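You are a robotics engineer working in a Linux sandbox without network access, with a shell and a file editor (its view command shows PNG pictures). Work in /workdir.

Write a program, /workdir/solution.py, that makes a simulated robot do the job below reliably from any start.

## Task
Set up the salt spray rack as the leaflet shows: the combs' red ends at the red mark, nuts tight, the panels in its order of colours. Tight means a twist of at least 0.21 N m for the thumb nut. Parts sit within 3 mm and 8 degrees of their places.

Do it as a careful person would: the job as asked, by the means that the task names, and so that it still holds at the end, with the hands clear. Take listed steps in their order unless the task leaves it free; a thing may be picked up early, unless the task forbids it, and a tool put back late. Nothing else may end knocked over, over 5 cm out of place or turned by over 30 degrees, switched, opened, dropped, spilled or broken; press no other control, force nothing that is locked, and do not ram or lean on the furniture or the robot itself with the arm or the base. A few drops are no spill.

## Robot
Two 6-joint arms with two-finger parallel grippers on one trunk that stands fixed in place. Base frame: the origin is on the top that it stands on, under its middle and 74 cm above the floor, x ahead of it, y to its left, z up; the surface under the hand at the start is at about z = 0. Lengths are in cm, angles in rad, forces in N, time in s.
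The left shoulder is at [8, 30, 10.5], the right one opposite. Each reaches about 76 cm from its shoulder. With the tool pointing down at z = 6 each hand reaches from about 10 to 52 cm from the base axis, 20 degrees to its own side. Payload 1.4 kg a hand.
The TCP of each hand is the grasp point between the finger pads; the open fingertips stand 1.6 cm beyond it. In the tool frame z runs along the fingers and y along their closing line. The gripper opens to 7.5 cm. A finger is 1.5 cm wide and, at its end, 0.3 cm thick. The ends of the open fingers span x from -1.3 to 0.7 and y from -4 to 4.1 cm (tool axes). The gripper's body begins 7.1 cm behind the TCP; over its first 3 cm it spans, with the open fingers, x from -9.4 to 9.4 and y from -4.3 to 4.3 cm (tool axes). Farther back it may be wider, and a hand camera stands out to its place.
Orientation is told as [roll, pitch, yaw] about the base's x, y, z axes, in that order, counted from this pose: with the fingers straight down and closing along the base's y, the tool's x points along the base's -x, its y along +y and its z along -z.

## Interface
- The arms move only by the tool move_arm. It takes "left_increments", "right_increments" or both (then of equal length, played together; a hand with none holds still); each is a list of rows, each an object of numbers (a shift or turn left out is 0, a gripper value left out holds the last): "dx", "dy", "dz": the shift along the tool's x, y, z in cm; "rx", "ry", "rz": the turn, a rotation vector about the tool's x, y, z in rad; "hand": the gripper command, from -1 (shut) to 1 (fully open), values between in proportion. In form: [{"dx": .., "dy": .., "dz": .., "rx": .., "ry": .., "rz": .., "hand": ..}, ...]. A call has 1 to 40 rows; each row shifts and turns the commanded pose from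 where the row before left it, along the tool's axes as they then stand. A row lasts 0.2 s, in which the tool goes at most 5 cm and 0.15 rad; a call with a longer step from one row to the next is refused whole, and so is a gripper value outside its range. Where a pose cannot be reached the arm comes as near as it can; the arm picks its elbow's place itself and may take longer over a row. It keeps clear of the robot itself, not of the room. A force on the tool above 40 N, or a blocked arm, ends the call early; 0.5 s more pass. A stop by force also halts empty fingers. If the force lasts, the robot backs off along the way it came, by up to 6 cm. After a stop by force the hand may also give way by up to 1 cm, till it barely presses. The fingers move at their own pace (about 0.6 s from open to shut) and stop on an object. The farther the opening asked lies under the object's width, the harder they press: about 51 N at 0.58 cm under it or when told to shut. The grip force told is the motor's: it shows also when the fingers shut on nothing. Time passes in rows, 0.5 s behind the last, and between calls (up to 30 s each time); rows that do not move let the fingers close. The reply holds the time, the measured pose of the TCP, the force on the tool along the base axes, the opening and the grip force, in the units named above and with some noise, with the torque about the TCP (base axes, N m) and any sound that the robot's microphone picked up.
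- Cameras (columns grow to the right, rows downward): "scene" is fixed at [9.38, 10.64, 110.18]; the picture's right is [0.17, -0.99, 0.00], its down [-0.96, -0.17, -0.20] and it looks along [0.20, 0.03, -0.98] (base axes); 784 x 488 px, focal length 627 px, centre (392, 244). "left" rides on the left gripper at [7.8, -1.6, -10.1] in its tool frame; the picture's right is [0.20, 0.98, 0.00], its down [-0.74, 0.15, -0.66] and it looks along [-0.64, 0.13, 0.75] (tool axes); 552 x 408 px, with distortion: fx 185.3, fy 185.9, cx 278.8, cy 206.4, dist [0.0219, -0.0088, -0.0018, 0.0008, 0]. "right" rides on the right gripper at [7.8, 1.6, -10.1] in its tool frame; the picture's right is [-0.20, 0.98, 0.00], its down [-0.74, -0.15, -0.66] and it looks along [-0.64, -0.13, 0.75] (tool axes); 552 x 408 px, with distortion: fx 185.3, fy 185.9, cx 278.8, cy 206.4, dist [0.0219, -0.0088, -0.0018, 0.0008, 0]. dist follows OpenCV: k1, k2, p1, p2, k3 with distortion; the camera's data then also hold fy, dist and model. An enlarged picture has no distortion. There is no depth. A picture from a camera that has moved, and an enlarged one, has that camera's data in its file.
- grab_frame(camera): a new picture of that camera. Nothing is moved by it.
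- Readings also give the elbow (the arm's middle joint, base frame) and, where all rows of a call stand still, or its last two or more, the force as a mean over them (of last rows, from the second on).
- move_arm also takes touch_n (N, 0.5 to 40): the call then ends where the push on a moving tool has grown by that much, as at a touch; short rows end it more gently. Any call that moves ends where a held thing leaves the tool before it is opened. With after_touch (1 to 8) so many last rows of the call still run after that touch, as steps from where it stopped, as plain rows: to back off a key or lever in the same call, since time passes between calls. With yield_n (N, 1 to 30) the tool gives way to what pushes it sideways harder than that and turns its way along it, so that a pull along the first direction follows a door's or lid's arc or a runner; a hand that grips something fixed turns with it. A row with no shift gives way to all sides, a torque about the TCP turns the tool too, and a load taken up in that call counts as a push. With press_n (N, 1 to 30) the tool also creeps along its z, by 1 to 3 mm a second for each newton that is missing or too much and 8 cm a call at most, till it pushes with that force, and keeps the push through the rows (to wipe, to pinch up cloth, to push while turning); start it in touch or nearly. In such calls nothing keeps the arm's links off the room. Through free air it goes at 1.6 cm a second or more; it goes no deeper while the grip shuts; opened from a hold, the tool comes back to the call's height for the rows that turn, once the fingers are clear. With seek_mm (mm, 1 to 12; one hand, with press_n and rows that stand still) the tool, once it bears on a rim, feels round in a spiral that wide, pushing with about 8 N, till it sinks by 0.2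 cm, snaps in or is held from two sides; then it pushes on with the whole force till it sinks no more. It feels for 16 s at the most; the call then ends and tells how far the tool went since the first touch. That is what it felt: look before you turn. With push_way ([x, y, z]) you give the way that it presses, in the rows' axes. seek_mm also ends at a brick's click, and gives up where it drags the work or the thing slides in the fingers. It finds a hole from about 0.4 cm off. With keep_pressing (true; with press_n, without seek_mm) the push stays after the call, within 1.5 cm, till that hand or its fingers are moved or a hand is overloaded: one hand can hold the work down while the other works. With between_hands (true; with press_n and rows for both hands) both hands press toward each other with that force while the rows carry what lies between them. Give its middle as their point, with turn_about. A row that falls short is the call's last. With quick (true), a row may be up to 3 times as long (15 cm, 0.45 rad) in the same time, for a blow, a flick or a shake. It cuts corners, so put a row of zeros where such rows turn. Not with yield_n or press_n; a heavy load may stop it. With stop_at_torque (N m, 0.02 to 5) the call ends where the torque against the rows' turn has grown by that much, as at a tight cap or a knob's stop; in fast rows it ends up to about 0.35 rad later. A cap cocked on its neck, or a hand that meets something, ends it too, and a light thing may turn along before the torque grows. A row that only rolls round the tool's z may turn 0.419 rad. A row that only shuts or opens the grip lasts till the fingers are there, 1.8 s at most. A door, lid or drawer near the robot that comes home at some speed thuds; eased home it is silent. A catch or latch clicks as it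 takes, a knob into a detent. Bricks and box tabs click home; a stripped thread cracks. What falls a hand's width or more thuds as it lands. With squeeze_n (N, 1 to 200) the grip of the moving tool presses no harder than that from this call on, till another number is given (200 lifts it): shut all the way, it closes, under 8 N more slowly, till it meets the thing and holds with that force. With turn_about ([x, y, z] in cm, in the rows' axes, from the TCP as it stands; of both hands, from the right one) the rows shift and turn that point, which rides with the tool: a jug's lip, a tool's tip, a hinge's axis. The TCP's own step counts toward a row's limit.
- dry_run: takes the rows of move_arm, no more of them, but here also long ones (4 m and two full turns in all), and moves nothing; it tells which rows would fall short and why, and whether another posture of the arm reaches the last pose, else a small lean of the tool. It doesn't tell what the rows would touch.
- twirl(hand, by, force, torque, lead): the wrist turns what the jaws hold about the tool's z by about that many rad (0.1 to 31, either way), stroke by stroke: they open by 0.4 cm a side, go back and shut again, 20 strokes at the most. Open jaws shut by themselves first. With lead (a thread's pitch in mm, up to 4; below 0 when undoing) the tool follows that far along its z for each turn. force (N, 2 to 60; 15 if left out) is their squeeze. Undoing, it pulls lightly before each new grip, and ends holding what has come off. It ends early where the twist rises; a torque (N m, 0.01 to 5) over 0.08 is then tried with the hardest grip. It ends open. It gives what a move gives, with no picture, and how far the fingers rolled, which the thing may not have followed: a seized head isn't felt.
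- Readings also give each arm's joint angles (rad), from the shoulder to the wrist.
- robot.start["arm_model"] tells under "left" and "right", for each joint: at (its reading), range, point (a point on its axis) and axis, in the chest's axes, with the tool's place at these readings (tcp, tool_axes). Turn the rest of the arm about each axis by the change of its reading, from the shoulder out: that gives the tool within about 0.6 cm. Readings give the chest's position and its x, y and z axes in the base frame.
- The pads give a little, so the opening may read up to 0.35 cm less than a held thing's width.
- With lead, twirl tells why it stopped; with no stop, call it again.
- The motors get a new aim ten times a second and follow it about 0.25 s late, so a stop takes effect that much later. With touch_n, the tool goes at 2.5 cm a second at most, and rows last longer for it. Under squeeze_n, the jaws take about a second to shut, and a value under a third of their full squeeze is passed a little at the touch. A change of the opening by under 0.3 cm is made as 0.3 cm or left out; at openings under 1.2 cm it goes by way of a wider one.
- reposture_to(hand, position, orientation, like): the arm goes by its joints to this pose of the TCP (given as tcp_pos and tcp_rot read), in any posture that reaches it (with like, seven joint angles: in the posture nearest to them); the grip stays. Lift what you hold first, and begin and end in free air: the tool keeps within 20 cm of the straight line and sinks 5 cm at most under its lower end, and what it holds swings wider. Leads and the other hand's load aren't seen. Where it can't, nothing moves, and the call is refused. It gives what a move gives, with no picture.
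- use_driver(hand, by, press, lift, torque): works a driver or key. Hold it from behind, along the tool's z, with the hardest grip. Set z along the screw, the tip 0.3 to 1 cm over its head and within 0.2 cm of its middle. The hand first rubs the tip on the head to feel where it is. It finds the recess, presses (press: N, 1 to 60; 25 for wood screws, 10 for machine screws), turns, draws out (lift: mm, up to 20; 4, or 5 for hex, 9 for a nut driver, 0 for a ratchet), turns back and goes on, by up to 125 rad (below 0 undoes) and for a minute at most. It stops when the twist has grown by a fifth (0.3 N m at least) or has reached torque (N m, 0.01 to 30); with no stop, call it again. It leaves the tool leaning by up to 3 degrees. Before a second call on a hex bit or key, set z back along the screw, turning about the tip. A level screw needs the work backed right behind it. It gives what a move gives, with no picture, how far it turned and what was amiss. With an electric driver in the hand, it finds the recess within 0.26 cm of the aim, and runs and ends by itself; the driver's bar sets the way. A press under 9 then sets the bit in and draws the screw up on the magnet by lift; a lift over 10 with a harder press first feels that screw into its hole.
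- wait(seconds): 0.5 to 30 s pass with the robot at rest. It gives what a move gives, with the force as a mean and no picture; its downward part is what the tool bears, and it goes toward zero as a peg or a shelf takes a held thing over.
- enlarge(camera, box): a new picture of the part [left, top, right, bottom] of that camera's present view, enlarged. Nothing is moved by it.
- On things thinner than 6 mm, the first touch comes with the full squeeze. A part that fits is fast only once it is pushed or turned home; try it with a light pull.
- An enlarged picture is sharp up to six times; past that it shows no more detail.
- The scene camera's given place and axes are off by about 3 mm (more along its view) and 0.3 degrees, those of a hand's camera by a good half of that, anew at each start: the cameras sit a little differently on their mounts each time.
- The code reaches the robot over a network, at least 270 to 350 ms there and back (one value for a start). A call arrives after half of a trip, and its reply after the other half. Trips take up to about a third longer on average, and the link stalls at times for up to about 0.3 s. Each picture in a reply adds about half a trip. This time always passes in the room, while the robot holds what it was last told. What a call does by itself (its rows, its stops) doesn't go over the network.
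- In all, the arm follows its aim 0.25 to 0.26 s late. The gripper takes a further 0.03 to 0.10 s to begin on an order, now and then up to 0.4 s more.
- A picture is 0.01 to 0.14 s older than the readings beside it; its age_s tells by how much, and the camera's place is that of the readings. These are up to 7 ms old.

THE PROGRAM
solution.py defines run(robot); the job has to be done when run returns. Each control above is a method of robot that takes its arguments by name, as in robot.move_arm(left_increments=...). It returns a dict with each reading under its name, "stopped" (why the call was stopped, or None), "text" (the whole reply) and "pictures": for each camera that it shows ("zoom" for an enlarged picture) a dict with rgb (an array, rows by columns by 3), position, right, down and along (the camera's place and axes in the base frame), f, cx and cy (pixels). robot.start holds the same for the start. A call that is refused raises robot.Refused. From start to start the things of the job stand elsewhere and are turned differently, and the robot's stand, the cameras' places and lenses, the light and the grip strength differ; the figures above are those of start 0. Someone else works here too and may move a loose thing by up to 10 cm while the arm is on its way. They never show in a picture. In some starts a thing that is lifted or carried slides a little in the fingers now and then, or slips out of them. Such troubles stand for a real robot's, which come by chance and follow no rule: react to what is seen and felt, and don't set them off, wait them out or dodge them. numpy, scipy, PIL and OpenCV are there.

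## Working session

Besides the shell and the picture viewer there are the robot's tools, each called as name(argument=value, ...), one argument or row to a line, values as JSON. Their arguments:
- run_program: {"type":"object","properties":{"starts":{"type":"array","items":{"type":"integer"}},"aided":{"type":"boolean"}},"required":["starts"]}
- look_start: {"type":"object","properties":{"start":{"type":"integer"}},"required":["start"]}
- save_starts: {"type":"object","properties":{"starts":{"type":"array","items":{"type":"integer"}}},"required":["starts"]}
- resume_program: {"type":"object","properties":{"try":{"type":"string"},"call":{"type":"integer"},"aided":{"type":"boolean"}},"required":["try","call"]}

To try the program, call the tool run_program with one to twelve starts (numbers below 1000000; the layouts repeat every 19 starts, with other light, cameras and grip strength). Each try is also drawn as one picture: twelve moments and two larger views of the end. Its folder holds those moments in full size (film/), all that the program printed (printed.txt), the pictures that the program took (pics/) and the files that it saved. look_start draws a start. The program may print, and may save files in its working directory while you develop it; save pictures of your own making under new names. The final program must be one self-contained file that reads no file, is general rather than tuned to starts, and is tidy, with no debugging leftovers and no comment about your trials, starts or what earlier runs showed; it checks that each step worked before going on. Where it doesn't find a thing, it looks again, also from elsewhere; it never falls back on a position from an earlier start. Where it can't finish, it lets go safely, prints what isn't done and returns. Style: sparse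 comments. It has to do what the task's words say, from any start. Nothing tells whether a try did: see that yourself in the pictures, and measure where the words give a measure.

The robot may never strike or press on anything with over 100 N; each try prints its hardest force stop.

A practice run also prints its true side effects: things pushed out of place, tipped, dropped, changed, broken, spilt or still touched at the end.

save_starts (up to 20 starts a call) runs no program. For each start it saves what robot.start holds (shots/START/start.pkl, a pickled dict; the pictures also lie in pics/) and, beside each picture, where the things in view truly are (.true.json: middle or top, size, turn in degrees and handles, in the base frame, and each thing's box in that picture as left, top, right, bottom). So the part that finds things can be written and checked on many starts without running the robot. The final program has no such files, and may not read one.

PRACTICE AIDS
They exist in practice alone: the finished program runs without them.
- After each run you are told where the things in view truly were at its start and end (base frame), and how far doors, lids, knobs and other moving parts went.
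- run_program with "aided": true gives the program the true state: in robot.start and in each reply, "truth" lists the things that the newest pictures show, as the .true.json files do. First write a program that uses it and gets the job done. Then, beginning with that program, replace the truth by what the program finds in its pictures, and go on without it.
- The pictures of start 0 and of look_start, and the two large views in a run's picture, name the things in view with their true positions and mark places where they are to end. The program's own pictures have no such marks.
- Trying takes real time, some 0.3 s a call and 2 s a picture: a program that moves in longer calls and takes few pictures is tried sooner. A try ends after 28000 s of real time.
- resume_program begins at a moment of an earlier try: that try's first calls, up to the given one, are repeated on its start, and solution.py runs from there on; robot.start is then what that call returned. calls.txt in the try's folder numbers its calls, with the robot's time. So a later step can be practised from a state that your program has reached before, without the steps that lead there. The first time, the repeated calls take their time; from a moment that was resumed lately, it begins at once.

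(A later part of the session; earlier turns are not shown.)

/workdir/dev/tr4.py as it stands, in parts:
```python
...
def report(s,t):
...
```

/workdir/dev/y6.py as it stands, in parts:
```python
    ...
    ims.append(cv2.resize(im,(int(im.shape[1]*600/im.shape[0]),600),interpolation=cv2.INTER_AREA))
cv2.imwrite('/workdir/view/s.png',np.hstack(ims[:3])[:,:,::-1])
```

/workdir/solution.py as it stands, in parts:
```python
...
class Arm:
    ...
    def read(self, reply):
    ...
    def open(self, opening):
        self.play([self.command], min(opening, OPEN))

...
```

run_program(
  starts=[85,86,87,88,89,90,91,92,93,94,95,96],
)

```text
start 85: the program ran to its end; ended at 2468 s after 1531 calls; force stops 0; side effects: none; picture: runs/053_start85/film.png
truly, at the start (base frame, cm): rack base middle [24.8, 32.4, 2.5], turned -92.0 degrees; slotted comb middle [40.7, 47.7, 1.6], turned -91.0 degrees; clamp bar middle [24.1, 3.0, 0.5], turned 94.0 degrees; slotted comb middle [36.9, 10.8, 1.6], turned -91.0 degrees; clamp bar middle [1.6, 15.7, 0.5], turned -75.0 degrees; silver test panel middle [27.2, 61.6, 5.6], turned -83.0 degrees; red test panel middle [25.8, 73.5, 5.6], turned -83.0 degrees; gold test panel middle [28.1, 53.6, 5.6], turned -83.0 degrees; blue test panel middle [26.3, 69.5, 5.6], turned -83.0 degrees; black test panel middle [27.6, 57.9, 5.6], turned -83.0 degrees; green test panel middle [26.8, 65.5, 5.6], turned -83.0 degrees; fog cylinder middle [48.0, -1.9, 5.0], turned 171.0 degrees; fog funnel middle [18.1, -19.5, 3.9], turned -11.0 degrees; fog cylinder middle [39.5, -21.6, 5.0], turned -32.0 degrees; fog funnel middle [28.7, 6.9, 3.9], turned 134.0 degrees; thumb nut middle [12.1, 2.1, 0.8], turned 42.0 degrees
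truly, at the end (base frame, cm): rack base middle [24.6, 32.1, 2.5], turned -93.0 degrees; slotted comb middle [18.8, 32.5, 3.0], turned -93.0 degrees; clamp bar middle [21.7, 46.2, 2.9], turned -93.0 degrees; slotted comb middle [23.2, 32.2, 3.0], turned -93.0 degrees; clamp bar middle [20.1, 18.6, 2.9], turned 87.0 degrees; silver test panel middle [21.3, 40.5, 6.8], turned -93.0 degrees; red test panel middle [21.1, 37.0, 6.8], turned 87.0 degrees; gold test panel middle [21.2, 33.5, 6.8], turned -93.0 degrees; blue test panel middle [20.8, 30.0, 6.8], turned -93.0 degrees; black test panel middle [20.7, 26.5, 6.8], turned -93.0 degrees; green test panel middle [20.5, 23.0, 6.8], turned -93.0 degrees; fog cylinder middle [30.2, 39.4, 6.4], turned -65.0 degrees; fog funnel middle [29.4, 24.3, 11.0], turned 14.0 degrees; fog cylinder middle [29.4, 24.3, 6.4], turned 44.0 degrees; fog funnel middle [30.2, 39.4, 11.1], turned -169.0 degrees; thumb nut middle [21.7, 46.1, 4.2], turned 88.0 degrees
trying anew: the bar is not where it was
trying anew: the left arm was stopped: stopped in row 12 (left hand): the torque grew by the amount asked; the commanded pose is now the measured one
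the black panel does not sit well
the black panel does not sit well
trying anew: the cylinder does not go into its place
trying anew: the cylinder does not go into its place
the rack is set up

start 86: the program ran to its end; ended at 2408 s after 1491 calls; force stops 0; side effects: none; picture: runs/053_start86/film.png
truly, at the start (base frame, cm): rack base middle [30.9, -10.6, 2.5], turned -91.0 degrees; slotted comb middle [47.4, -1.1, 1.6], turned -91.0 degrees; clamp bar middle [24.1, -50.0, 0.5], turned -3.0 degrees; slotted comb middle [43.4, -21.7, 1.6], turned -87.0 degrees; clamp bar middle [45.1, -48.6, 0.5], turned 67.0 degrees; silver test panel middle [26.1, 19.5, 5.6], turned -73.0 degrees; red test panel middle [22.5, 31.0, 5.6], turned -73.0 degrees; gold test panel middle [28.5, 11.9, 5.6], turned -73.0 degrees; blue test panel middle [23.7, 27.2, 5.6], turned -73.0 degrees; black test panel middle [27.2, 16.0, 5.6], turned -73.0 degrees; green test panel middle [24.9, 23.3, 5.6], turned -73.0 degrees; fog cylinder middle [14.8, 2.9, 5.0], turned 15.0 degrees; fog funnel middle [22.7, -34.9, 3.9], turned -150.0 degrees; fog cylinder middle [14.2, -59.6, 5.0], turned 164.0 degrees; fog funnel middle [35.5, -58.2, 3.9], turned 49.0 degrees; thumb nut middle [17.2, -44.9, 0.8], turned -37.0 degrees
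truly, at the end (base frame, cm): rack base middle [30.9, -10.6, 2.5], turned -91.0 degrees; slotted comb middle [25.0, -10.5, 3.0], turned -91.0 degrees; clamp bar middle [26.9, -24.4, 2.9], turned 90.0 degrees; slotted comb middle [29.4, -10.6, 3.0], turned -91.0 degrees; clamp bar middle [27.3, 3.3, 2.9], turned 90.0 degrees; silver test panel middle [27.3, -2.4, 6.8], turned -91.0 degrees; red test panel middle [27.2, -5.9, 6.8], turned -91.0 degrees; gold test panel middle [27.2, -9.4, 6.8], turned -91.0 degrees; blue test panel middle [27.2, -12.9, 6.8], turned -91.0 degrees; black test panel middle [27.1, -16.4, 6.8], turned -91.0 degrees; green test panel middle [27.0, -19.9, 6.8], turned -91.0 degrees; fog cylinder middle [36.1, -3.3, 6.4], turned 44.0 degrees; fog funnel middle [35.9, -18.2, 11.1], turned -75.0 degrees; fog cylinder middle [35.9, -18.2, 6.4], turned -91.0 degrees; fog funnel middle [36.1, -3.3, 11.1], turned 120.0 degrees; thumb nut middle [27.4, 3.2, 4.2], turned -69.0 degrees
trying anew: the bar is not where it was
the gold panel does not sit well
the silver panel does not sit well
the black panel does not sit well
the green panel does not sit well
the blue panel does not sit well
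the rack is set up

start 87: the program ran to its end; ended at 2074 s after 1296 calls; force stops 0; side effects: none; picture: runs/053_start87/film.png
truly, at the start (base frame, cm): rack base middle [26.8, -18.6, 2.5], turned -80.0 degrees; slotted comb middle [51.9, -11.0, 1.6], turned -89.0 degrees; clamp bar middle [25.6, -44.0, 0.5], turned 60.0 degrees; slotted comb middle [47.0, -38.9, 1.6], turned -86.0 degrees; clamp bar middle [43.3, -72.7, 0.5], turned -171.0 degrees; silver test panel middle [20.5, 10.2, 5.6], turned -81.0 degrees; red test panel middle [18.5, 22.0, 5.6], turned -81.0 degrees; gold test panel middle [21.8, 2.3, 5.6], turned -81.0 degrees; blue test panel middle [19.2, 18.1, 5.6], turned -81.0 degrees; black test panel middle [21.1, 6.6, 5.6], turned -81.0 degrees; green test panel middle [19.9, 14.1, 5.6], turned -81.0 degrees; fog cylinder middle [40.6, -43.2, 5.0], turned -145.0 degrees; fog funnel middle [27.1, -53.4, 3.9], turned 153.0 degrees; fog cylinder middle [13.2, -50.8, 5.0], turned -168.0 degrees; fog funnel middle [39.3, -72.3, 3.9], turned -57.0 degrees; thumb nut middle [3.5, -50.5, 0.8], turned 148.0 degrees
truly, at the end (base frame, cm): rack base middle [26.7, -18.4, 2.5], turned -80.0 degrees; slotted comb middle [20.9, -19.4, 3.0], turned -80.0 degrees; clamp bar middle [20.7, -5.5, 2.9], turned 100.0 degrees; slotted comb middle [25.2, -18.7, 3.0], turned -81.0 degrees; clamp bar middle [25.3, -32.6, 2.9], turned 100.0 degrees; silver test panel middle [21.7, -11.0, 6.8], turned -81.0 degrees; red test panel middle [22.3, -14.5, 6.8], turned -81.0 degrees; gold test panel middle [23.0, -17.9, 6.8], turned -81.0 degrees; blue test panel middle [23.5, -21.4, 6.8], turned -81.0 degrees; black test panel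 middle [24.0, -24.8, 6.8], turned -81.0 degrees; green test panel middle [24.6, -28.3, 6.8], turned -81.0 degrees; fog cylinder middle [32.9, -25.0, 6.4], turned -90.0 degrees; fog funnel middle [30.5, -10.2, 11.0], turned -97.0 degrees; fog cylinder middle [30.5, -10.2, 6.4], turned -67.0 degrees; fog funnel middle [32.9, -25.0, 11.0], turned 6.0 degrees; thumb nut middle [20.7, -5.5, 4.2], turned -150.0 degrees
trying anew: the right arm was stopped: stopped in row 34 (right hand): the held thing left the tool; the commanded pose is now the measured one
the gold panel does not sit well
the red panel does not sit well
the rack is set up

start 88: the program ran to its end; ended at 1634 s after 1018 calls; force stops 0; side effects: none; picture: runs/053_start88/film.png
truly, at the start (base frame, cm): rack base middle [28.1, 30.7, 2.5], turned -92.0 degrees; slotted comb middle [42.9, 48.7, 1.6], turned -88.0 degrees; clamp bar middle [12.8, 13.9, 0.5], turned 114.0 degrees; slotted comb middle [43.0, 14.3, 1.6], turned -85.0 degrees; clamp bar middle [12.1, -15.8, 0.5], turned -51.0 degrees; silver test panel middle [18.8, 60.5, 5.6], turned -123.0 degrees; red test panel middle [25.4, 70.5, 5.6], turned -123.0 degrees; gold test panel middle [14.5, 53.8, 5.6], turned -123.0 degrees; blue test panel middle [23.2, 67.2, 5.6], turned -123.0 degrees; black test panel middle [16.8, 57.4, 5.6], turned -123.0 degrees; green test panel middle [21.0, 63.8, 5.6], turned -123.0 degrees; fog cylinder middle [24.5, 8.4, 5.0], turned 34.0 degrees; fog funnel middle [31.5, -22.6, 3.9], turned 133.0 degrees; fog cylinder middle [12.4, -0.9, 5.0], turned 56.0 degrees; fog funnel middle [33.6, 3.0, 3.9], turned -100.0 degrees; thumb nut middle [21.2, -1.2, 0.8], turned 94.0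 degrees
truly, at the end (base frame, cm): rack base middle [27.9, 30.6, 2.5], turned -93.0 degrees; slotted comb middle [26.4, 30.7, 3.0], turned -93.0 degrees; clamp bar middle [24.8, 44.5, 2.9], turned 87.0 degrees; slotted comb middle [22.0, 30.9, 3.0], turned -93.0 degrees; clamp bar middle [23.7, 17.0, 2.9], turned 87.0 degrees; silver test panel middle [24.6, 38.9, 6.8], turned 87.0 degrees; red test panel middle [24.4, 35.4, 6.8], turned 87.0 degrees; gold test panel middle [24.2, 31.9, 6.8], turned 87.0 degrees; blue test panel middle [24.1, 28.4, 6.8], turned 87.0 degrees; black test panel middle [23.9, 24.9, 6.8], turned 87.0 degrees; green test panel middle [23.8, 21.4, 6.8], turned 87.0 degrees; fog cylinder middle [32.7, 22.9, 6.4], turned 77.0 degrees; fog funnel middle [32.7, 22.9, 11.0], turned -133.0 degrees; fog cylinder middle [33.3, 37.9, 6.4], turned -171.0 degrees; fog funnel middle [33.3, 37.9, 11.0], turned -83.0 degrees; thumb nut middle [24.8, 44.5, 4.2], turned -154.0 degrees
trying anew: the left arm would fall short
the rack is set up

start 89: the program ran to its end; ended at 2172 s after 1350 calls; force stops 0; side effects: none; picture: runs/053_start89/film.png
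truly, at the start (base frame, cm): rack base middle [32.1, -20.1, 2.5], turned -88.0 degrees; slotted comb middle [43.9, -1.8, 1.6], turned -88.0 degrees; clamp bar middle [39.0, -44.4, 0.5], turned 99.0 degrees; slotted comb middle [46.2, -35.5, 1.6], turned -88.0 degrees; clamp bar middle [18.6, -25.9, 0.5], turned -178.0 degrees; silver test panel middle [20.0, 10.6, 5.6], turned -108.0 degrees; red test panel middle [23.7, 22.0, 5.6], turned -108.0 degrees; gold test panel middle [17.6, 2.9, 5.6], turned -108.0 degrees; blue test panel middle [22.5, 18.2, 5.6], turned -108.0 degrees; black test panel middle [18.9, 7.1, 5.6], turned -108.0 degrees; green test panel middle [21.3, 14.4, 5.6], turned -108.0 degrees; fog cylinder middle [45.3, -62.9, 5.0], turned 73.0 degrees; fog funnel middle [28.5, -47.6, 3.9], turned 165.0 degrees; fog cylinder middle [17.4, -67.9, 5.0], turned 136.0 degrees; fog funnel middle [16.2, -52.4, 3.9], turned -94.0 degrees; thumb nut middle [9.8, -52.6, 0.8], turned 91.0 degrees
truly, at the end (base frame, cm): rack base middle [32.0, -20.2, 2.5], turned -88.0 degrees; slotted comb middle [26.1, -20.4, 3.0], turned -88.0 degrees; clamp bar middle [27.9, -6.5, 2.9], turned 92.0 degrees; slotted comb middle [30.5, -20.2, 3.0], turned -88.0 degrees; clamp bar middle [28.7, -34.1, 2.9], turned 93.0 degrees; silver test panel middle [28.1, -12.2, 6.8], turned 92.0 degrees; red test panel middle [28.1, -15.7, 6.8], turned -88.0 degrees; gold test panel middle [28.3, -19.2, 6.8], turned -88.0 degrees; blue test panel middle [28.5, -22.7, 6.8], turned -88.0 degrees; black test panel middle [28.5, -26.2, 6.8], turned -88.0 degrees; green test panel middle [28.6, -29.7, 6.8], turned -88.0 degrees; fog cylinder middle [37.4, -27.5, 6.4], turned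 118.0 degrees; fog funnel middle [37.4, -27.5, 11.1], turned -162.0 degrees; fog cylinder middle [36.9, -12.5, 6.4], turned -163.0 degrees; fog funnel middle [36.9, -12.5, 11.0], turned -103.0 degrees; thumb nut middle [28.7, -34.1, 4.2], turned 171.0 degrees
the gold panel does not sit well
the silver panel does not sit well
the rack is set up

start 90: the program ran to its end; ended at 2142 s after 1315 calls; force stops 0; side effects: none; picture: runs/053_start90/film.png
truly, at the start (base frame, cm): rack base middle [31.0, 21.8, 2.5], turned -89.0 degrees; slotted comb middle [44.7, 34.1, 1.6], turned -89.0 degrees; clamp bar middle [19.2, -28.7, 0.5], turned 107.0 degrees; slotted comb middle [43.5, -2.3, 1.6], turned 86.0 degrees; clamp bar middle [36.8, -5.0, 0.5], turned -8.0 degrees; silver test panel middle [32.0, 52.2, 5.6], turned -66.0 degrees; red test panel middle [27.1, 63.1, 5.6], turned -66.0 degrees; gold test panel middle [35.3, 44.9, 5.6], turned -66.0 degrees; blue test panel middle [28.7, 59.5, 5.6], turned -66.0 degrees; black test panel middle [33.5, 48.9, 5.6], turned -66.0 degrees; green test panel middle [30.4, 55.9, 5.6], turned -66.0 degrees; fog cylinder middle [29.1, -33.0, 5.0], turned -61.0 degrees; fog funnel middle [17.7, -20.8, 3.9], turned -40.0 degrees; fog cylinder middle [13.9, 6.8, 5.0], turned -103.0 degrees; fog funnel middle [16.8, -3.4, 3.9], turned 70.0 degrees; thumb nut middle [27.3, -8.6, 0.8], turned -144.0 degrees
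truly, at the end (base frame, cm): rack base middle [30.6, 21.8, 2.5], turned -91.0 degrees; slotted comb middle [29.1, 21.8, 3.0], turned -91.0 degrees; clamp bar middle [26.7, 7.9, 2.9], turned 89.0 degrees; slotted comb middle [24.7, 21.8, 3.0], turned -91.0 degrees; clamp bar middle [27.0, 35.6, 2.9], turned 89.0 degrees; silver test panel middle [26.8, 29.9, 6.8], turned -91.0 degrees; red test panel middle [26.9, 26.4, 6.8], turned -91.0 degrees; gold test panel middle [27.0, 22.9, 6.8], turned -91.0 degrees; blue test panel middle [27.0, 19.4, 6.8], turned -91.0 degrees; black test panel middle [26.8, 15.9, 6.8], turned -91.0 degrees; green test panel middle [26.7, 12.4, 6.8], turned -91.0 degrees; fog cylinder middle [35.6, 14.1, 6.4], turned -19.0 degrees; fog funnel middle [35.6, 14.1, 11.0], turned -43.0 degrees; fog cylinder middle [35.7, 29.2, 6.4], turned -103.0 degrees; fog funnel middle [35.7, 29.2, 11.0], turned 174.0 degrees; thumb nut middle [27.0, 35.6, 4.2], turned -120.0 degrees
trying anew: the nut is not tight on its bar
trying anew: the left arm was stopped: stopped in row 1 (left hand): the held thing left the tool; the commanded pose is now the measured one
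the silver panel does not sit well
trying anew: the right arm was stopped: stopped in row 7 (right hand): the held thing left the tool; the commanded pose is now the measured one
the cylinder has left the hand
the rack is set up

start 91: the program ran to its end; ended at 2038 s after 1282 calls; force stops 0; side effects: none; picture: runs/053_start91/film.png
truly, at the start (base frame, cm): rack base middle [20.1, -5.6, 2.5], turned 88.0 degrees; slotted comb middle [48.0, 7.4, 1.6], turned -87.0 degrees; clamp bar middle [56.1, -44.9, 0.5], turned -51.0 degrees; slotted comb middle [44.5, -17.5, 1.6], turned -90.0 degrees; clamp bar middle [21.5, -26.6, 0.5], turned -121.0 degrees; silver test panel middle [34.1, 23.2, 5.6], turned -81.0 degrees; red test panel middle [32.3, 35.1, 5.6], turned -81.0 degrees; gold test panel middle [35.3, 15.3, 5.6], turned -81.0 degrees; blue test panel middle [32.9, 31.1, 5.6], turned -81.0 degrees; black test panel middle [34.6, 19.6, 5.6], turned -81.0 degrees; green test panel middle [33.5, 27.2, 5.6], turned -81.0 degrees; fog cylinder middle [36.9, 3.5, 5.0], turned -44.0 degrees; fog funnel middle [25.7, -50.9, 3.9], turned 155.0 degrees; fog cylinder middle [36.2, -7.9, 5.0], turned -30.0 degrees; fog funnel middle [37.9, -27.9, 3.9], turned -23.0 degrees; thumb nut middle [21.9, -36.7, 0.8], turned -104.0 degrees
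truly, at the end (base frame, cm): rack base middle [20.4, -5.6, 2.5], turned 89.0 degrees; slotted comb middle [26.3, -5.8, 3.0], turned 89.0 degrees; clamp bar middle [24.3, 8.0, 2.9], turned -91.0 degrees; slotted comb middle [21.9, -5.7, 3.0], turned 89.0 degrees; clamp bar middle [23.7, -19.5, 2.9], turned -91.0 degrees; silver test panel middle [24.0, -13.8, 6.8], turned -91.0 degrees; red test panel middle [24.0, -10.3, 6.8], turned -91.0 degrees; gold test panel middle [24.0, -6.8, 6.8], turned -91.0 degrees; blue test panel middle [24.1, -3.3, 6.8], turned -91.0 degrees; black test panel middle [24.1, 0.2, 6.8], turned -91.0 degrees; green test panel middle [24.3, 3.7, 6.8], turned -91.0 degrees; fog cylinder middle [15.4, 2.0, 6.4], turned -16.0 degrees; fog funnel middle [15.1, -13.0, 11.1], turned -161.0 degrees; fog cylinder middle [15.1, -13.0, 6.4], turned -32.0 degrees; fog funnel middle [15.4, 2.0, 11.0], turned 67.0 degrees; thumb nut middle [23.8, -19.5, 4.2], turned -99.0 degrees
trying anew: the right arm was stopped: stopped in row 29 (right hand): the held thing left the tool; the commanded pose is now the measured one
trying anew: the right arm was stopped: stopped in row 31 (right hand): the held thing left the tool; the commanded pose is now the measured one
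the red panel does not sit well
the rack is set up

start 92: the program ran to its end; ended at 1960 s after 1268 calls; force stops 0; side effects: none; picture: runs/053_start92/film.png
truly, at the start (base frame, cm): rack base middle [20.2, -2.9, 2.5], turned 86.0 degrees; slotted comb middle [46.4, 18.8, 1.6], turned -101.0 degrees; clamp bar middle [33.2, -26.8, 0.5], turned 30.0 degrees; slotted comb middle [49.5, -30.0, 1.6], turned 87.0 degrees; clamp bar middle [41.6, -39.6, 0.5], turned 27.0 degrees; silver test panel middle [34.7, 28.3, 5.6], turned -89.0 degrees; red test panel middle [34.5, 40.3, 5.6], turned -89.0 degrees; gold test panel middle [34.8, 20.3, 5.6], turned -89.0 degrees; blue test panel middle [34.6, 36.3, 5.6], turned -89.0 degrees; black test panel middle [34.7, 24.7, 5.6], turned -89.0 degrees; green test panel middle [34.6, 32.3, 5.6], turned -89.0 degrees; fog cylinder middle [36.1, -5.5, 5.0], turned -102.0 degrees; fog funnel middle [30.6, -52.7, 3.9], turned -52.0 degrees; fog cylinder middle [34.8, -15.3, 5.0], turned -108.0 degrees; thumb nut middle [26.8, -44.0, 0.8], turned -38.0 degrees; thumb nut middle [11.0, -41.4, 0.8], turned 53.0 degrees
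truly, at the end (base frame, cm): rack base middle [20.3, -2.9, 2.5], turned 86.0 degrees; slotted comb middle [21.8, -3.0, 3.0], turned 86.0 degrees; clamp bar middle [22.9, -17.0, 2.9], turned 87.0 degrees; slotted comb middle [26.2, -3.3, 3.0], turned 86.0 degrees; clamp bar middle [25.0, 10.5, 2.9], turned 86.0 degrees; silver test panel middle [23.6, -11.3, 6.8], turned -94.0 degrees; red test panel middle [23.7, -7.8, 6.8], turned -94.0 degrees; gold test panel middle [24.0, -4.3, 6.8], turned -94.0 degrees; blue test panel middle [24.2, -0.8, 6.8], turned -94.0 degrees; black test panel middle [24.4, 2.7, 6.8], turned -94.0 degrees; green test panel middle [24.7, 6.2, 6.8], turned -94.0 degrees; fog cylinder middle [15.8, 5.0, 6.4], turned -121.0 degrees; fog funnel middle [14.7, -9.9, 11.1], turned 78.0 degrees; fog cylinder middle [14.7, -9.9, 6.4], turned -51.0 degrees; fog funnel middle [15.8, 5.0, 11.0], turned -120.0 degrees; thumb nut middle [23.0, -16.9, 4.2], turned -89.0 degrees
the blue panel does not sit well
the rack is set up

start 93: the program ran to its end; ended at 1962 s after 1180 calls; force stops 0; side effects: none; picture: runs/053_start93/film.png
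truly, at the start (base frame, cm): rack base middle [25.5, 25.4, 2.5], turned -82.0 degrees; slotted comb middle [45.9, 47.4, 1.6], turned -100.0 degrees; clamp bar middle [48.3, 13.5, 0.5], turned -3.0 degrees; slotted comb middle [44.2, 5.6, 1.6], turned -92.0 degrees; clamp bar middle [7.1, -9.7, 0.5], turned 123.0 degrees; silver test panel middle [17.4, 54.0, 5.6], turned -88.0 degrees; red test panel middle [17.0, 66.0, 5.6], turned -88.0 degrees; gold test panel middle [17.7, 46.0, 5.6], turned -88.0 degrees; blue test panel middle [17.1, 62.0, 5.6], turned -88.0 degrees; black test panel middle [17.6, 50.3, 5.6], turned -88.0 degrees; green test panel middle [17.3, 58.0, 5.6], turned -88.0 degrees; fog cylinder middle [35.4, 0.6, 5.0], turned 0.0 degrees; fog funnel middle [27.2, 0.0, 3.9], turned 68.0 degrees; fog cylinder middle [46.1, -23.8, 5.0], turned -55.0 degrees; fog funnel middle [27.4, -19.0, 3.9], turned 102.0 degrees; thumb nut middle [16.1, -1.1, 0.8], turned -160.0 degrees
truly, at the end (base frame, cm): rack base middle [25.5, 25.4, 2.5], turned -82.0 degrees; slotted comb middle [19.7, 24.7, 3.0], turned -82.0 degrees; clamp bar middle [23.7, 11.3, 2.9], turned -82.0 degrees; slotted comb middle [24.0, 25.2, 3.0], turned -82.0 degrees; clamp bar middle [19.9, 38.6, 2.9], turned -82.0 degrees; silver test panel middle [20.8, 33.0, 6.9], turned -83.0 degrees; red test panel middle [21.3, 29.5, 6.9], turned -83.0 degrees; gold test panel middle [21.7, 26.1, 6.9], turned -83.0 degrees; blue test panel middle [22.2, 22.6, 6.9], turned -83.0 degrees; black test panel middle [22.6, 19.1, 6.9], turned -83.0 degrees; green test panel middle [23.1, 15.7, 6.9], turned -83.0 degrees; fog cylinder middle [29.5, 33.6, 6.4], turned 52.0 degrees; fog funnel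 middle [29.6, 33.6, 11.0], turned 20.0 degrees; fog cylinder middle [31.6, 18.6, 6.4], turned 138.0 degrees; fog funnel middle [31.6, 18.6, 11.0], turned 137.0 degrees; thumb nut middle [20.0, 38.6, 4.2], turned 170.0 degrees
trying anew: the bar is not where it was
the rack is set up

start 94: the program ran to its end; ended at 1712 s after 1091 calls; force stops 0; side effects: none; picture: runs/053_start94/film.png
truly, at the start (base frame, cm): rack base middle [30.5, 26.6, 2.5], turned -87.0 degrees; slotted comb middle [43.7, 47.2, 1.6], turned 91.0 degrees; clamp bar middle [3.7, 11.1, 0.5], turned -161.0 degrees; slotted comb middle [48.9, 9.7, 1.6], turned -96.0 degrees; clamp bar middle [18.2, 17.3, 0.5], turned 4.0 degrees; silver test panel middle [18.1, 57.7, 5.6], turned -60.0 degrees; red test panel middle [12.0, 68.0, 5.6], turned -60.0 degrees; gold test panel middle [22.2, 50.8, 5.6], turned -60.0 degrees; blue test panel middle [14.0, 64.6, 5.6], turned -60.0 degrees; black test panel middle [20.0, 54.5, 5.6], turned -60.0 degrees; green test panel middle [16.1, 61.1, 5.6], turned -60.0 degrees; fog cylinder middle [16.2, 37.9, 5.0], turned 4.0 degrees; fog funnel middle [9.9, 13.4, 3.9], turned 128.0 degrees; fog cylinder middle [31.0, -0.2, 5.0], turned 4.0 degrees; fog funnel middle [17.3, -19.4, 3.9], turned 87.0 degrees; thumb nut middle [23.2, 0.4, 0.8], turned -62.0 degrees
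truly, at the end (base frame, cm): rack base middle [30.4, 26.7, 2.5], turned -87.0 degrees; slotted comb middle [29.0, 26.7, 3.0], turned -87.0 degrees; clamp bar middle [27.4, 12.8, 2.9], turned -88.0 degrees; slotted comb middle [24.5, 26.5, 3.0], turned -87.0 degrees; clamp bar middle [26.0, 40.4, 2.9], turned 92.0 degrees; silver test panel middle [26.3, 34.7, 6.8], turned -87.0 degrees; red test panel middle [26.5, 31.2, 6.8], turned -87.0 degrees; gold test panel middle [26.6, 27.7, 6.8], turned -87.0 degrees; blue test panel middle [26.8, 24.2, 6.8], turned -87.0 degrees; black test panel middle [27.0, 20.7, 6.8], turned -87.0 degrees; green test panel middle [27.1, 17.2, 6.8], turned -87.0 degrees; fog cylinder middle [36.0, 19.4, 6.4], turned -95.0 degrees; fog funnel middle [35.2, 34.5, 11.0], turned -107.0 degrees; fog cylinder middle [35.1, 34.5, 6.4], turned 81.0 degrees; fog funnel middle [36.0, 19.4, 11.0], turned 115.0 degrees; thumb nut middle [26.1, 40.4, 4.2], turned 64.0 degrees
trying anew: the left arm was stopped: stopped in row 28 (left hand): the held thing left the tool; the commanded pose is now the measured one
trying anew: the funnel does not go into its place
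the rack is set up

start 95: the program ran to its end; ended at 2223 s after 1433 calls; force stops 0; side effects: none; picture: runs/053_start95/film.png
truly, at the start (base frame, cm): rack base middle [27.7, 18.2, 2.5], turned -94.0 degrees; slotted comb middle [46.6, 37.8, 1.6], turned -103.0 degrees; clamp bar middle [34.9, -20.7, 0.5], turned 171.0 degrees; slotted comb middle [43.9, -2.0, 1.6], turned -90.0 degrees; clamp bar middle [6.5, -9.2, 0.5], turned 108.0 degrees; silver test panel middle [21.2, 47.1, 5.6], turned -61.0 degrees; red test panel middle [15.3, 57.6, 5.6], turned -61.0 degrees; gold test panel middle [25.1, 40.2, 5.6], turned -61.0 degrees; blue test panel middle [17.3, 54.1, 5.6], turned -61.0 degrees; black test panel middle [23.0, 43.9, 5.6], turned -61.0 degrees; green test panel middle [19.2, 50.6, 5.6], turned -61.0 degrees; fog cylinder middle [16.8, -8.6, 5.0], turned 79.0 degrees; fog funnel middle [37.3, -7.1, 4.7], turned 45.0 degrees; fog cylinder middle [25.6, -15.8, 5.0], turned 75.0 degrees; fog funnel middle [31.6, -30.7, 3.9], turned -169.0 degrees; thumb nut middle [23.7, -4.1, 0.8], turned -50.0 degrees
truly, at the end (base frame, cm): rack base middle [27.6, 18.3, 2.5], turned -94.0 degrees; slotted comb middle [26.1, 18.4, 3.0], turned -94.0 degrees; clamp bar middle [22.9, 4.7, 2.9], turned 87.0 degrees; slotted comb middle [21.8, 18.8, 3.0], turned -94.0 degrees; clamp bar middle [24.8, 32.3, 2.9], turned -94.0 degrees; silver test panel middle [24.5, 26.7, 6.8], turned -94.0 degrees; red test panel middle [24.3, 23.2, 6.8], turned -94.0 degrees; gold test panel middle [23.9, 19.7, 6.8], turned -94.0 degrees; blue test panel middle [23.8, 16.2, 6.8], turned 86.0 degrees; black test panel middle [23.5, 12.7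, 6.8], turned -94.0 degrees; green test panel middle [23.2, 9.2, 6.8], turned -94.0 degrees; fog cylinder middle [33.2, 25.4, 6.4], turned 106.0 degrees; fog funnel middle [33.3, 25.4, 11.1], turned -33.0 degrees; fog cylinder middle [32.2, 10.5, 6.4], turned 70.0 degrees; fog funnel middle [32.2, 10.5, 11.0], turned -110.0 degrees; thumb nut middle [24.9, 32.4, 4.2], turned -67.0 degrees
trying anew: the comb does not go into its place
trying anew: the left arm was stopped: stopped in row 7 (left hand): the held thing left the tool; the commanded pose is now the measured one
the blue panel has left the hand
trying anew: the fingers missed the blue panel
the gold panel does not sit well
the silver panel does not sit well
the rack is set up

start 96: the program ran to its end; ended at 2188 s after 1396 calls; force stops 0; side effects: none; picture: runs/053_start96/film.png
truly, at the start (base frame, cm): rack base middle [31.1, 11.8, 2.5], turned -89.0 degrees; slotted comb middle [44.5, 28.6, 1.6], turned -81.0 degrees; clamp bar middle [15.1, -38.8, 0.5], turned 55.0 degrees; slotted comb middle [49.4, -9.3, 1.6], turned -90.0 degrees; clamp bar middle [19.4, -23.6, 0.5], turned 121.0 degrees; silver test panel middle [30.8, 40.1, 5.6], turned -106.0 degrees; red test panel middle [34.1, 51.6, 5.6], turned -106.0 degrees; gold test panel middle [28.6, 32.4, 5.6], turned -106.0 degrees; blue test panel middle [33.0, 47.8, 5.6], turned -106.0 degrees; black test panel middle [29.8, 36.5, 5.6], turned -106.0 degrees; green test panel middle [31.9, 43.9, 5.6], turned -106.0 degrees; fog cylinder middle [39.8, -14.8, 5.0], turned -120.0 degrees; fog funnel middle [21.0, -12.4, 3.9], turned -113.0 degrees; fog cylinder middle [44.2, -22.8, 5.0], turned -71.0 degrees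; fog funnel middle [32.1, -21.6, 3.9], turned 85.0 degrees; thumb nut middle [26.3, -33.8, 0.8], turned -25.0 degrees
truly, at the end (base frame, cm): rack base middle [34.5, 10.3, 2.5], turned -107.0 degrees; slotted comb middle [33.1, 10.8, 3.0], turned -107.0 degrees; clamp bar middle [34.9, 24.6, 2.9], turned 74.0 degrees; slotted comb middle [28.9, 12.0, 3.0], turned -107.0 degrees; clamp bar middle [26.9, -1.9, 2.9], turned 74.0 degrees; silver test panel middle [33.2, 19.2, 6.8], turned -107.0 degrees; red test panel middle [32.2, 15.9, 6.8], turned -107.0 degrees; gold test panel middle [31.3, 12.5, 6.8], turned -107.0 degrees; blue test panel middle [30.2, 9.1, 6.8], turned -107.0 degrees; black test panel middle [29.2, 5.8, 6.8], turned -107.0 degrees; green test panel middle [28.2, 2.4, 6.8], turned -107.0 degrees; fog cylinder middle [41.7, 16.0, 6.4], turned -122.0 degrees; fog funnel middle [41.7, 16.0, 11.0], turned -86.0 degrees; fog cylinder middle [37.2, 1.6, 6.4], turned -58.0 degrees; fog funnel middle [37.2, 1.6, 11.0], turned -125.0 degrees; thumb nut middle [35.0, 24.6, 4.2], turned 138.0 degrees
trying anew: the nut is not where it was
trying anew: the green panel does not go into its place
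trying anew: the base is not where it was
trying anew: the cylinder does not go into its place
the rack is set up
```

```bash
cd /workdir/dev; md5sum ../solution.py ../runs/053_start96/solution.py; cat > tr5.py <<'E'
from tr4 import report, np
T={
85:([24.6,32.1],[21.7,46.2,20.1,18.6],[18.8,32.5,23.2,32.2],[21.3,40.5,21.1,37.0,21.2,33.5,20.8,30.0,20.7,26.5,20.5,23.0],[30.2,39.4,29.4,24.3],[30.2,39.4,29.4,24.3],[21.7,46.1]),
86:([30.9,-10.6],[26.9,-24.4,27.3,3.3],[25.0,-10.5,29.4,-10.6],[27.3,-2.4,27.2,-5.9,27.2,-9.4,27.2,-12.9,27.1,-16.4,27.0,-19.9],[36.1,-3.3,35.9,-18.2],[36.1,-3.3,35.9,-18.2],[27.4,3.2]),
87:([26.7,-18.4],[20.7,-5.5,25.3,-32.6],[20.9,-19.4,25.2,-18.7],[21.7,-11.0,22.3,-14.5,23.0,-17.9,23.5,-21.4,24.0,-24.8,24.6,-28.3],[32.9,-25.0,30.5,-10.2],[32.9,-25.0,30.5,-10.2],[20.7,-5.5]),
88:([27.9,30.6],[24.8,44.5,23.7,17.0],[26.4,30.7,22.0,30.9],[24.6,38.9,24.4,35.4,24.2,31.9,24.1,28.4,23.9,24.9,23.8,21.4],[32.7,22.9,33.3,37.9],[32.7,22.9,33.3,37.9],[24.8,44.5]),
89:([32.0,-20.2],[27.9,-6.5,28.7,-34.1],[26.1,-20.4,30.5,-20.2],[28.1,-12.2,28.1,-15.7,28.3,-19.2,28.5,-22.7,28.5,-26.2,28.6,-29.7],[37.4,-27.5,36.9,-12.5],[37.4,-27.5,36.9,-12.5],[28.7,-34.1]),
90:([30.6,21.8],[26.7,7.9,27.0,35.6],[29.1,21.8,24.7,21.8],[26.8,29.9,26.9,26.4,27.0,22.9,27.0,19.4,26.8,15.9,26.7,12.4],[35.6,14.1,35.7,29.2],[35.6,14.1,35.7,29.2],[27.0,35.6]),
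91:([20.4,-5.6],[24.3,8.0,23.7,-19.5],[26.3,-5.8,21.9,-5.7],[24.0,-13.8,24.0,-10.3,24.0,-6.8,24.1,-3.3,24.1,0.2,24.3,3.7],[15.4,2.0,15.1,-13.0],[15.4,2.0,15.1,-13.0],[23.8,-19.5]),
92:([20.3,-2.9],[22.9,-17.0,25.0,10.5],[21.8,-3.0,26.2,-3.3],[23.6,-11.3,23.7,-7.8,24.0,-4.3,24.2,-0.8,24.4,2.7,24.7,6.2],[15.8,5.0,14.7,-9.9],[15.8,5.0,14.7,-9.9],[23.0,-16.9]),
93:([25.5,25.4],[23.7,11.3,19.9,38.6],[19.7,24.7,24.0,25.2],[20.8,33.0,21.3,29.5,21.7,26.1,22.2,22.6,22.6,19.1,23.1,15.7],[29.5,33.6,31.6,18.6],[29.6,33.6,31.6,18.6],[20.0,38.6]),
94:([30.4,26.7],[27.4,12.8,26.0,40.4],[29.0,26.7,24.5,26.5],[26.3,34.7,26.5,31.2,26.6,27.7,26.8,24.2,27.0,20.7,27.1,17.2],[36.0,19.4,35.1,34.5],[36.0,19.4,35.2,34.5],[26.1,40.4]),
95:([27.6,18.3],[22.9,4.7,24.8,32.3],[26.1,18.4,21.8,18.8],[24.5,26.7,24.3,23.2,23.9,19.7,23.8,16.2,23.5,12.7,23.2,9.2],[33.2,25.4,32.2,10.5],[33.3,25.4,32.2,10.5],[24.9,32.4]),
96:([34.5,10.3],[34.9,24.6,26.9,-1.9],[33.1,10.8,28.9,12.0],[33.2,19.2,32.2,15.9,31.3,12.5,30.2,9.1,29.2,5.8,28.2,2.4],[41.7,16.0,37.2,1.6],[41.7,16.0,37.2,1.6],[35.0,24.6])}
P=np.array([report(s,t) for s,t in T.items()]); print(P.mean((0,1)),P.std((0,1)))
E
python tr5.py; python - <<'E'
import cv2,glob,json,numpy as np
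ims=[]
for s in range(85,97):
    L=sorted(glob.glob(f'/workdir/runs/053_start{s}/pics/*zoom*.png'),key=lambda f:int(f.split('/')[-1].split('_')[0]))
    im=cv2.imread(L[-1]); im=cv2.resize(im,(470,int(470*im.shape[0]/im.shape[1])),interpolation=cv2.INTER_AREA); cv2.putText(im,str(s),(5,20),0,0.7,(0,255,255),2); ims.append(im)
H=max(i.shape[0] for i in ims); ims=[np.pad(i,((0,H-i.shape[0]),(0,0),(0,0))) for i in ims]
cv2.imwrite('/workdir/view/s.png',np.vstack([np.hstack(ims[i:i+3]) for i in range(0,12,3)]))
E
```

```text
34f5ce79d3a849825a7de187124abede  ../solution.py
34f5ce79d3a849825a7de187124abede  ../runs/053_start96/solution.py
85 comb 0.11 bar 0.11 nut 0.01 cyl 0.14 fun 0.14 panel along [0.09 0.1  0.09 0.1  0.1  0.11] side [-0.07 -0.07  0.23  0.03  0.13  0.13] max 0.24
86 comb 0.02 bar 0.12 nut 0.05 cyl 0.13 fun 0.13 panel along [0.14 0.14 0.14 0.14 0.14 0.14] side [-0.02 -0.07 -0.02  0.03 -0.02 -0.07] max 0.16
87 comb 0.05 bar 0.11 nut 0.11 cyl 0.09 fun 0.09 panel along [0.16 0.21 0.18 0.22 0.15 0.2 ] side [ 0.    0.01  0.13  0.05 -0.03 -0.02] max 0.23
88 comb 0.06 bar 0.06 nut 0.06 cyl 0.01 fun 0.01 panel along [0.13 0.13 0.14 0.14 0.15 0.15] side [ 0.07  0.01 -0.05 -0.01 -0.07 -0.03] max 0.16
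89 comb 0.04 bar 0.02 nut 0.01 cyl 0.09 fun 0.09 panel along [0.18 0.18 0.18 0.19 0.18 0.19] side [ 0.04 -0.07  0.03  0.13  0.02  0.02] max 0.22
90 comb 0.06 bar 0.15 nut 0.06 cyl 0.15 fun 0.15 panel along [0.23 0.23 0.23 0.23 0.23 0.23] side [-0.18 -0.05  0.09  0.12 -0.04 -0.1 ] max 0.29
91 comb 0.07 bar 0.15 nut 0.02 cyl 0.06 fun 0.06 panel along [0.17 0.17 0.17 0.17 0.17 0.17] side [-0.08 -0.    0.07  0.05  0.13  0.  ] max 0.21
92 comb 0.05 bar 0.09 nut 0.07 cyl 0.11 fun 0.11 panel along [0.16 0.16 0.17 0.18 0.18 0.2 ] side [-0.23 -0.06 -0.1  -0.03  0.04  0.  ] max 0.28
93 comb 0.12 bar 0.09 nut 0.08 cyl 0.08 fun 0.11 panel along [0.11 0.15 0.07 0.11 0.13 0.07] side [ 0.09  0.11  0.03  0.05 -0.04 -0.02] max 0.18
94 comb 0.13 bar 0.11 nut 0.16 cyl 0.14 fun 0.14 panel along [0.09 0.09 0.09 0.1  0.11 0.11] side [ 0.02  0.04 -0.04 -0.02 -0.01 -0.09] max 0.14
95 comb 0.13 bar 0.11 nut 0.09 cyl 0.04 fun 0.1 panel along [0.12 0.13 0.15 0.15 0.16 0.17] side [ 0.03  0.07 -0.09  0.05 -0.01 -0.07] max 0.18
96 comb 0.07 bar 0.09 nut 0.04 cyl 0.14 fun 0.14 panel along [0.15 0.1  0.11 0.19 0.13 0.18] side [-0.13 -0.13 -0.   -0.07 -0.07 -0.04] max 0.2
[ 0.15 -0.  ] [0.04 0.08]
```

View /workdir/view/s.png

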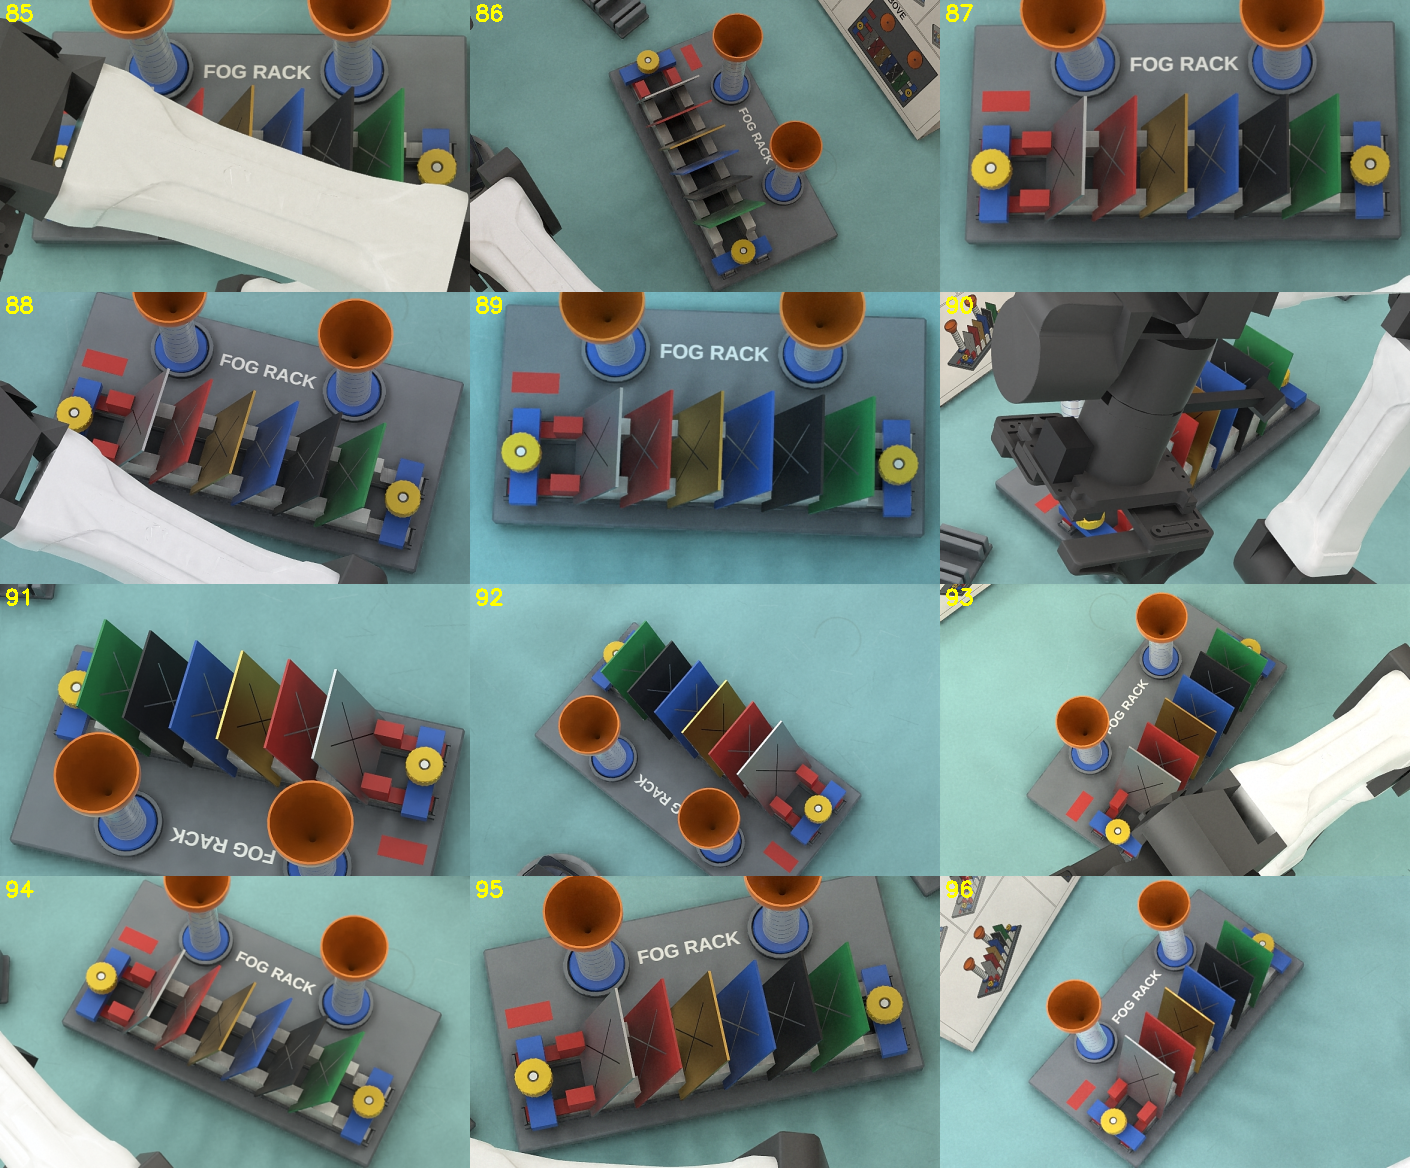

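View /workdir/runs/053_start96/film.png

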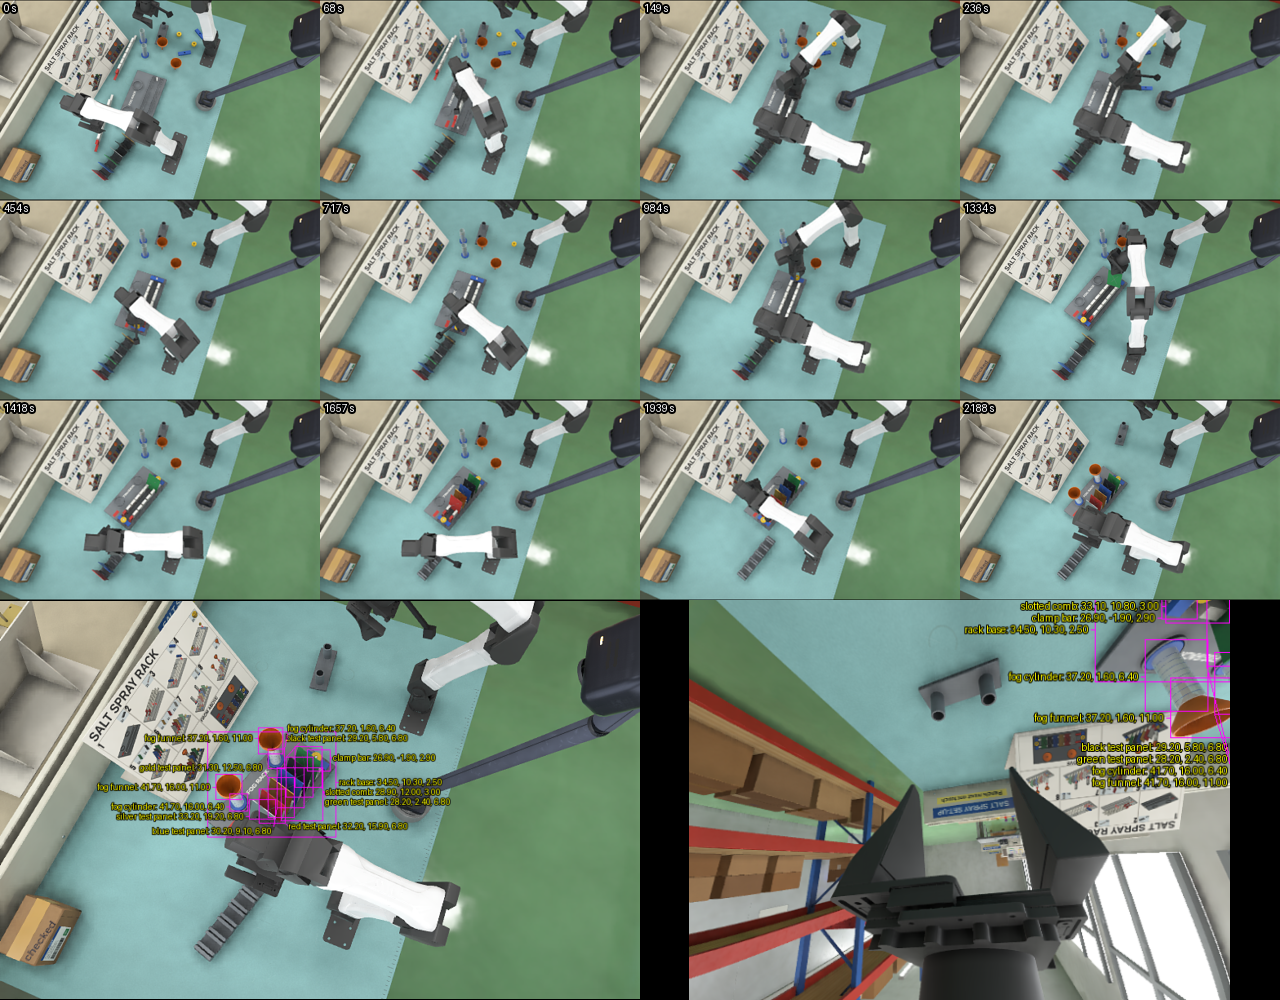

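```bash
cd /workdir && md5sum solution.py && wc -l solution.py && python3 -c "import ast;ast.parse(open('solution.py').read());print('parses')" && grep -nE "open\(|truth|imwrite|\.save\(|pickle|np\.load|imread" solution.py; ls -dt */ | head -20
```

```text
34f5ce79d3a849825a7de187124abede  solution.py
2684 solution.py
parses
272:    def open(self, opening):
2021:        arm.open(OPEN)
2099:        arm.open(way.opening)
2118:            arm.open(way.opening)
2156:        arm.open(width + max(gaps, default=LET_GO))
2443:        arm.open(NUT_OPENING)
dev/
runs/
src_053/
src_051/
src_049/
src_047/
src/
worlds/
view/
shots/
pics/
start0/
```

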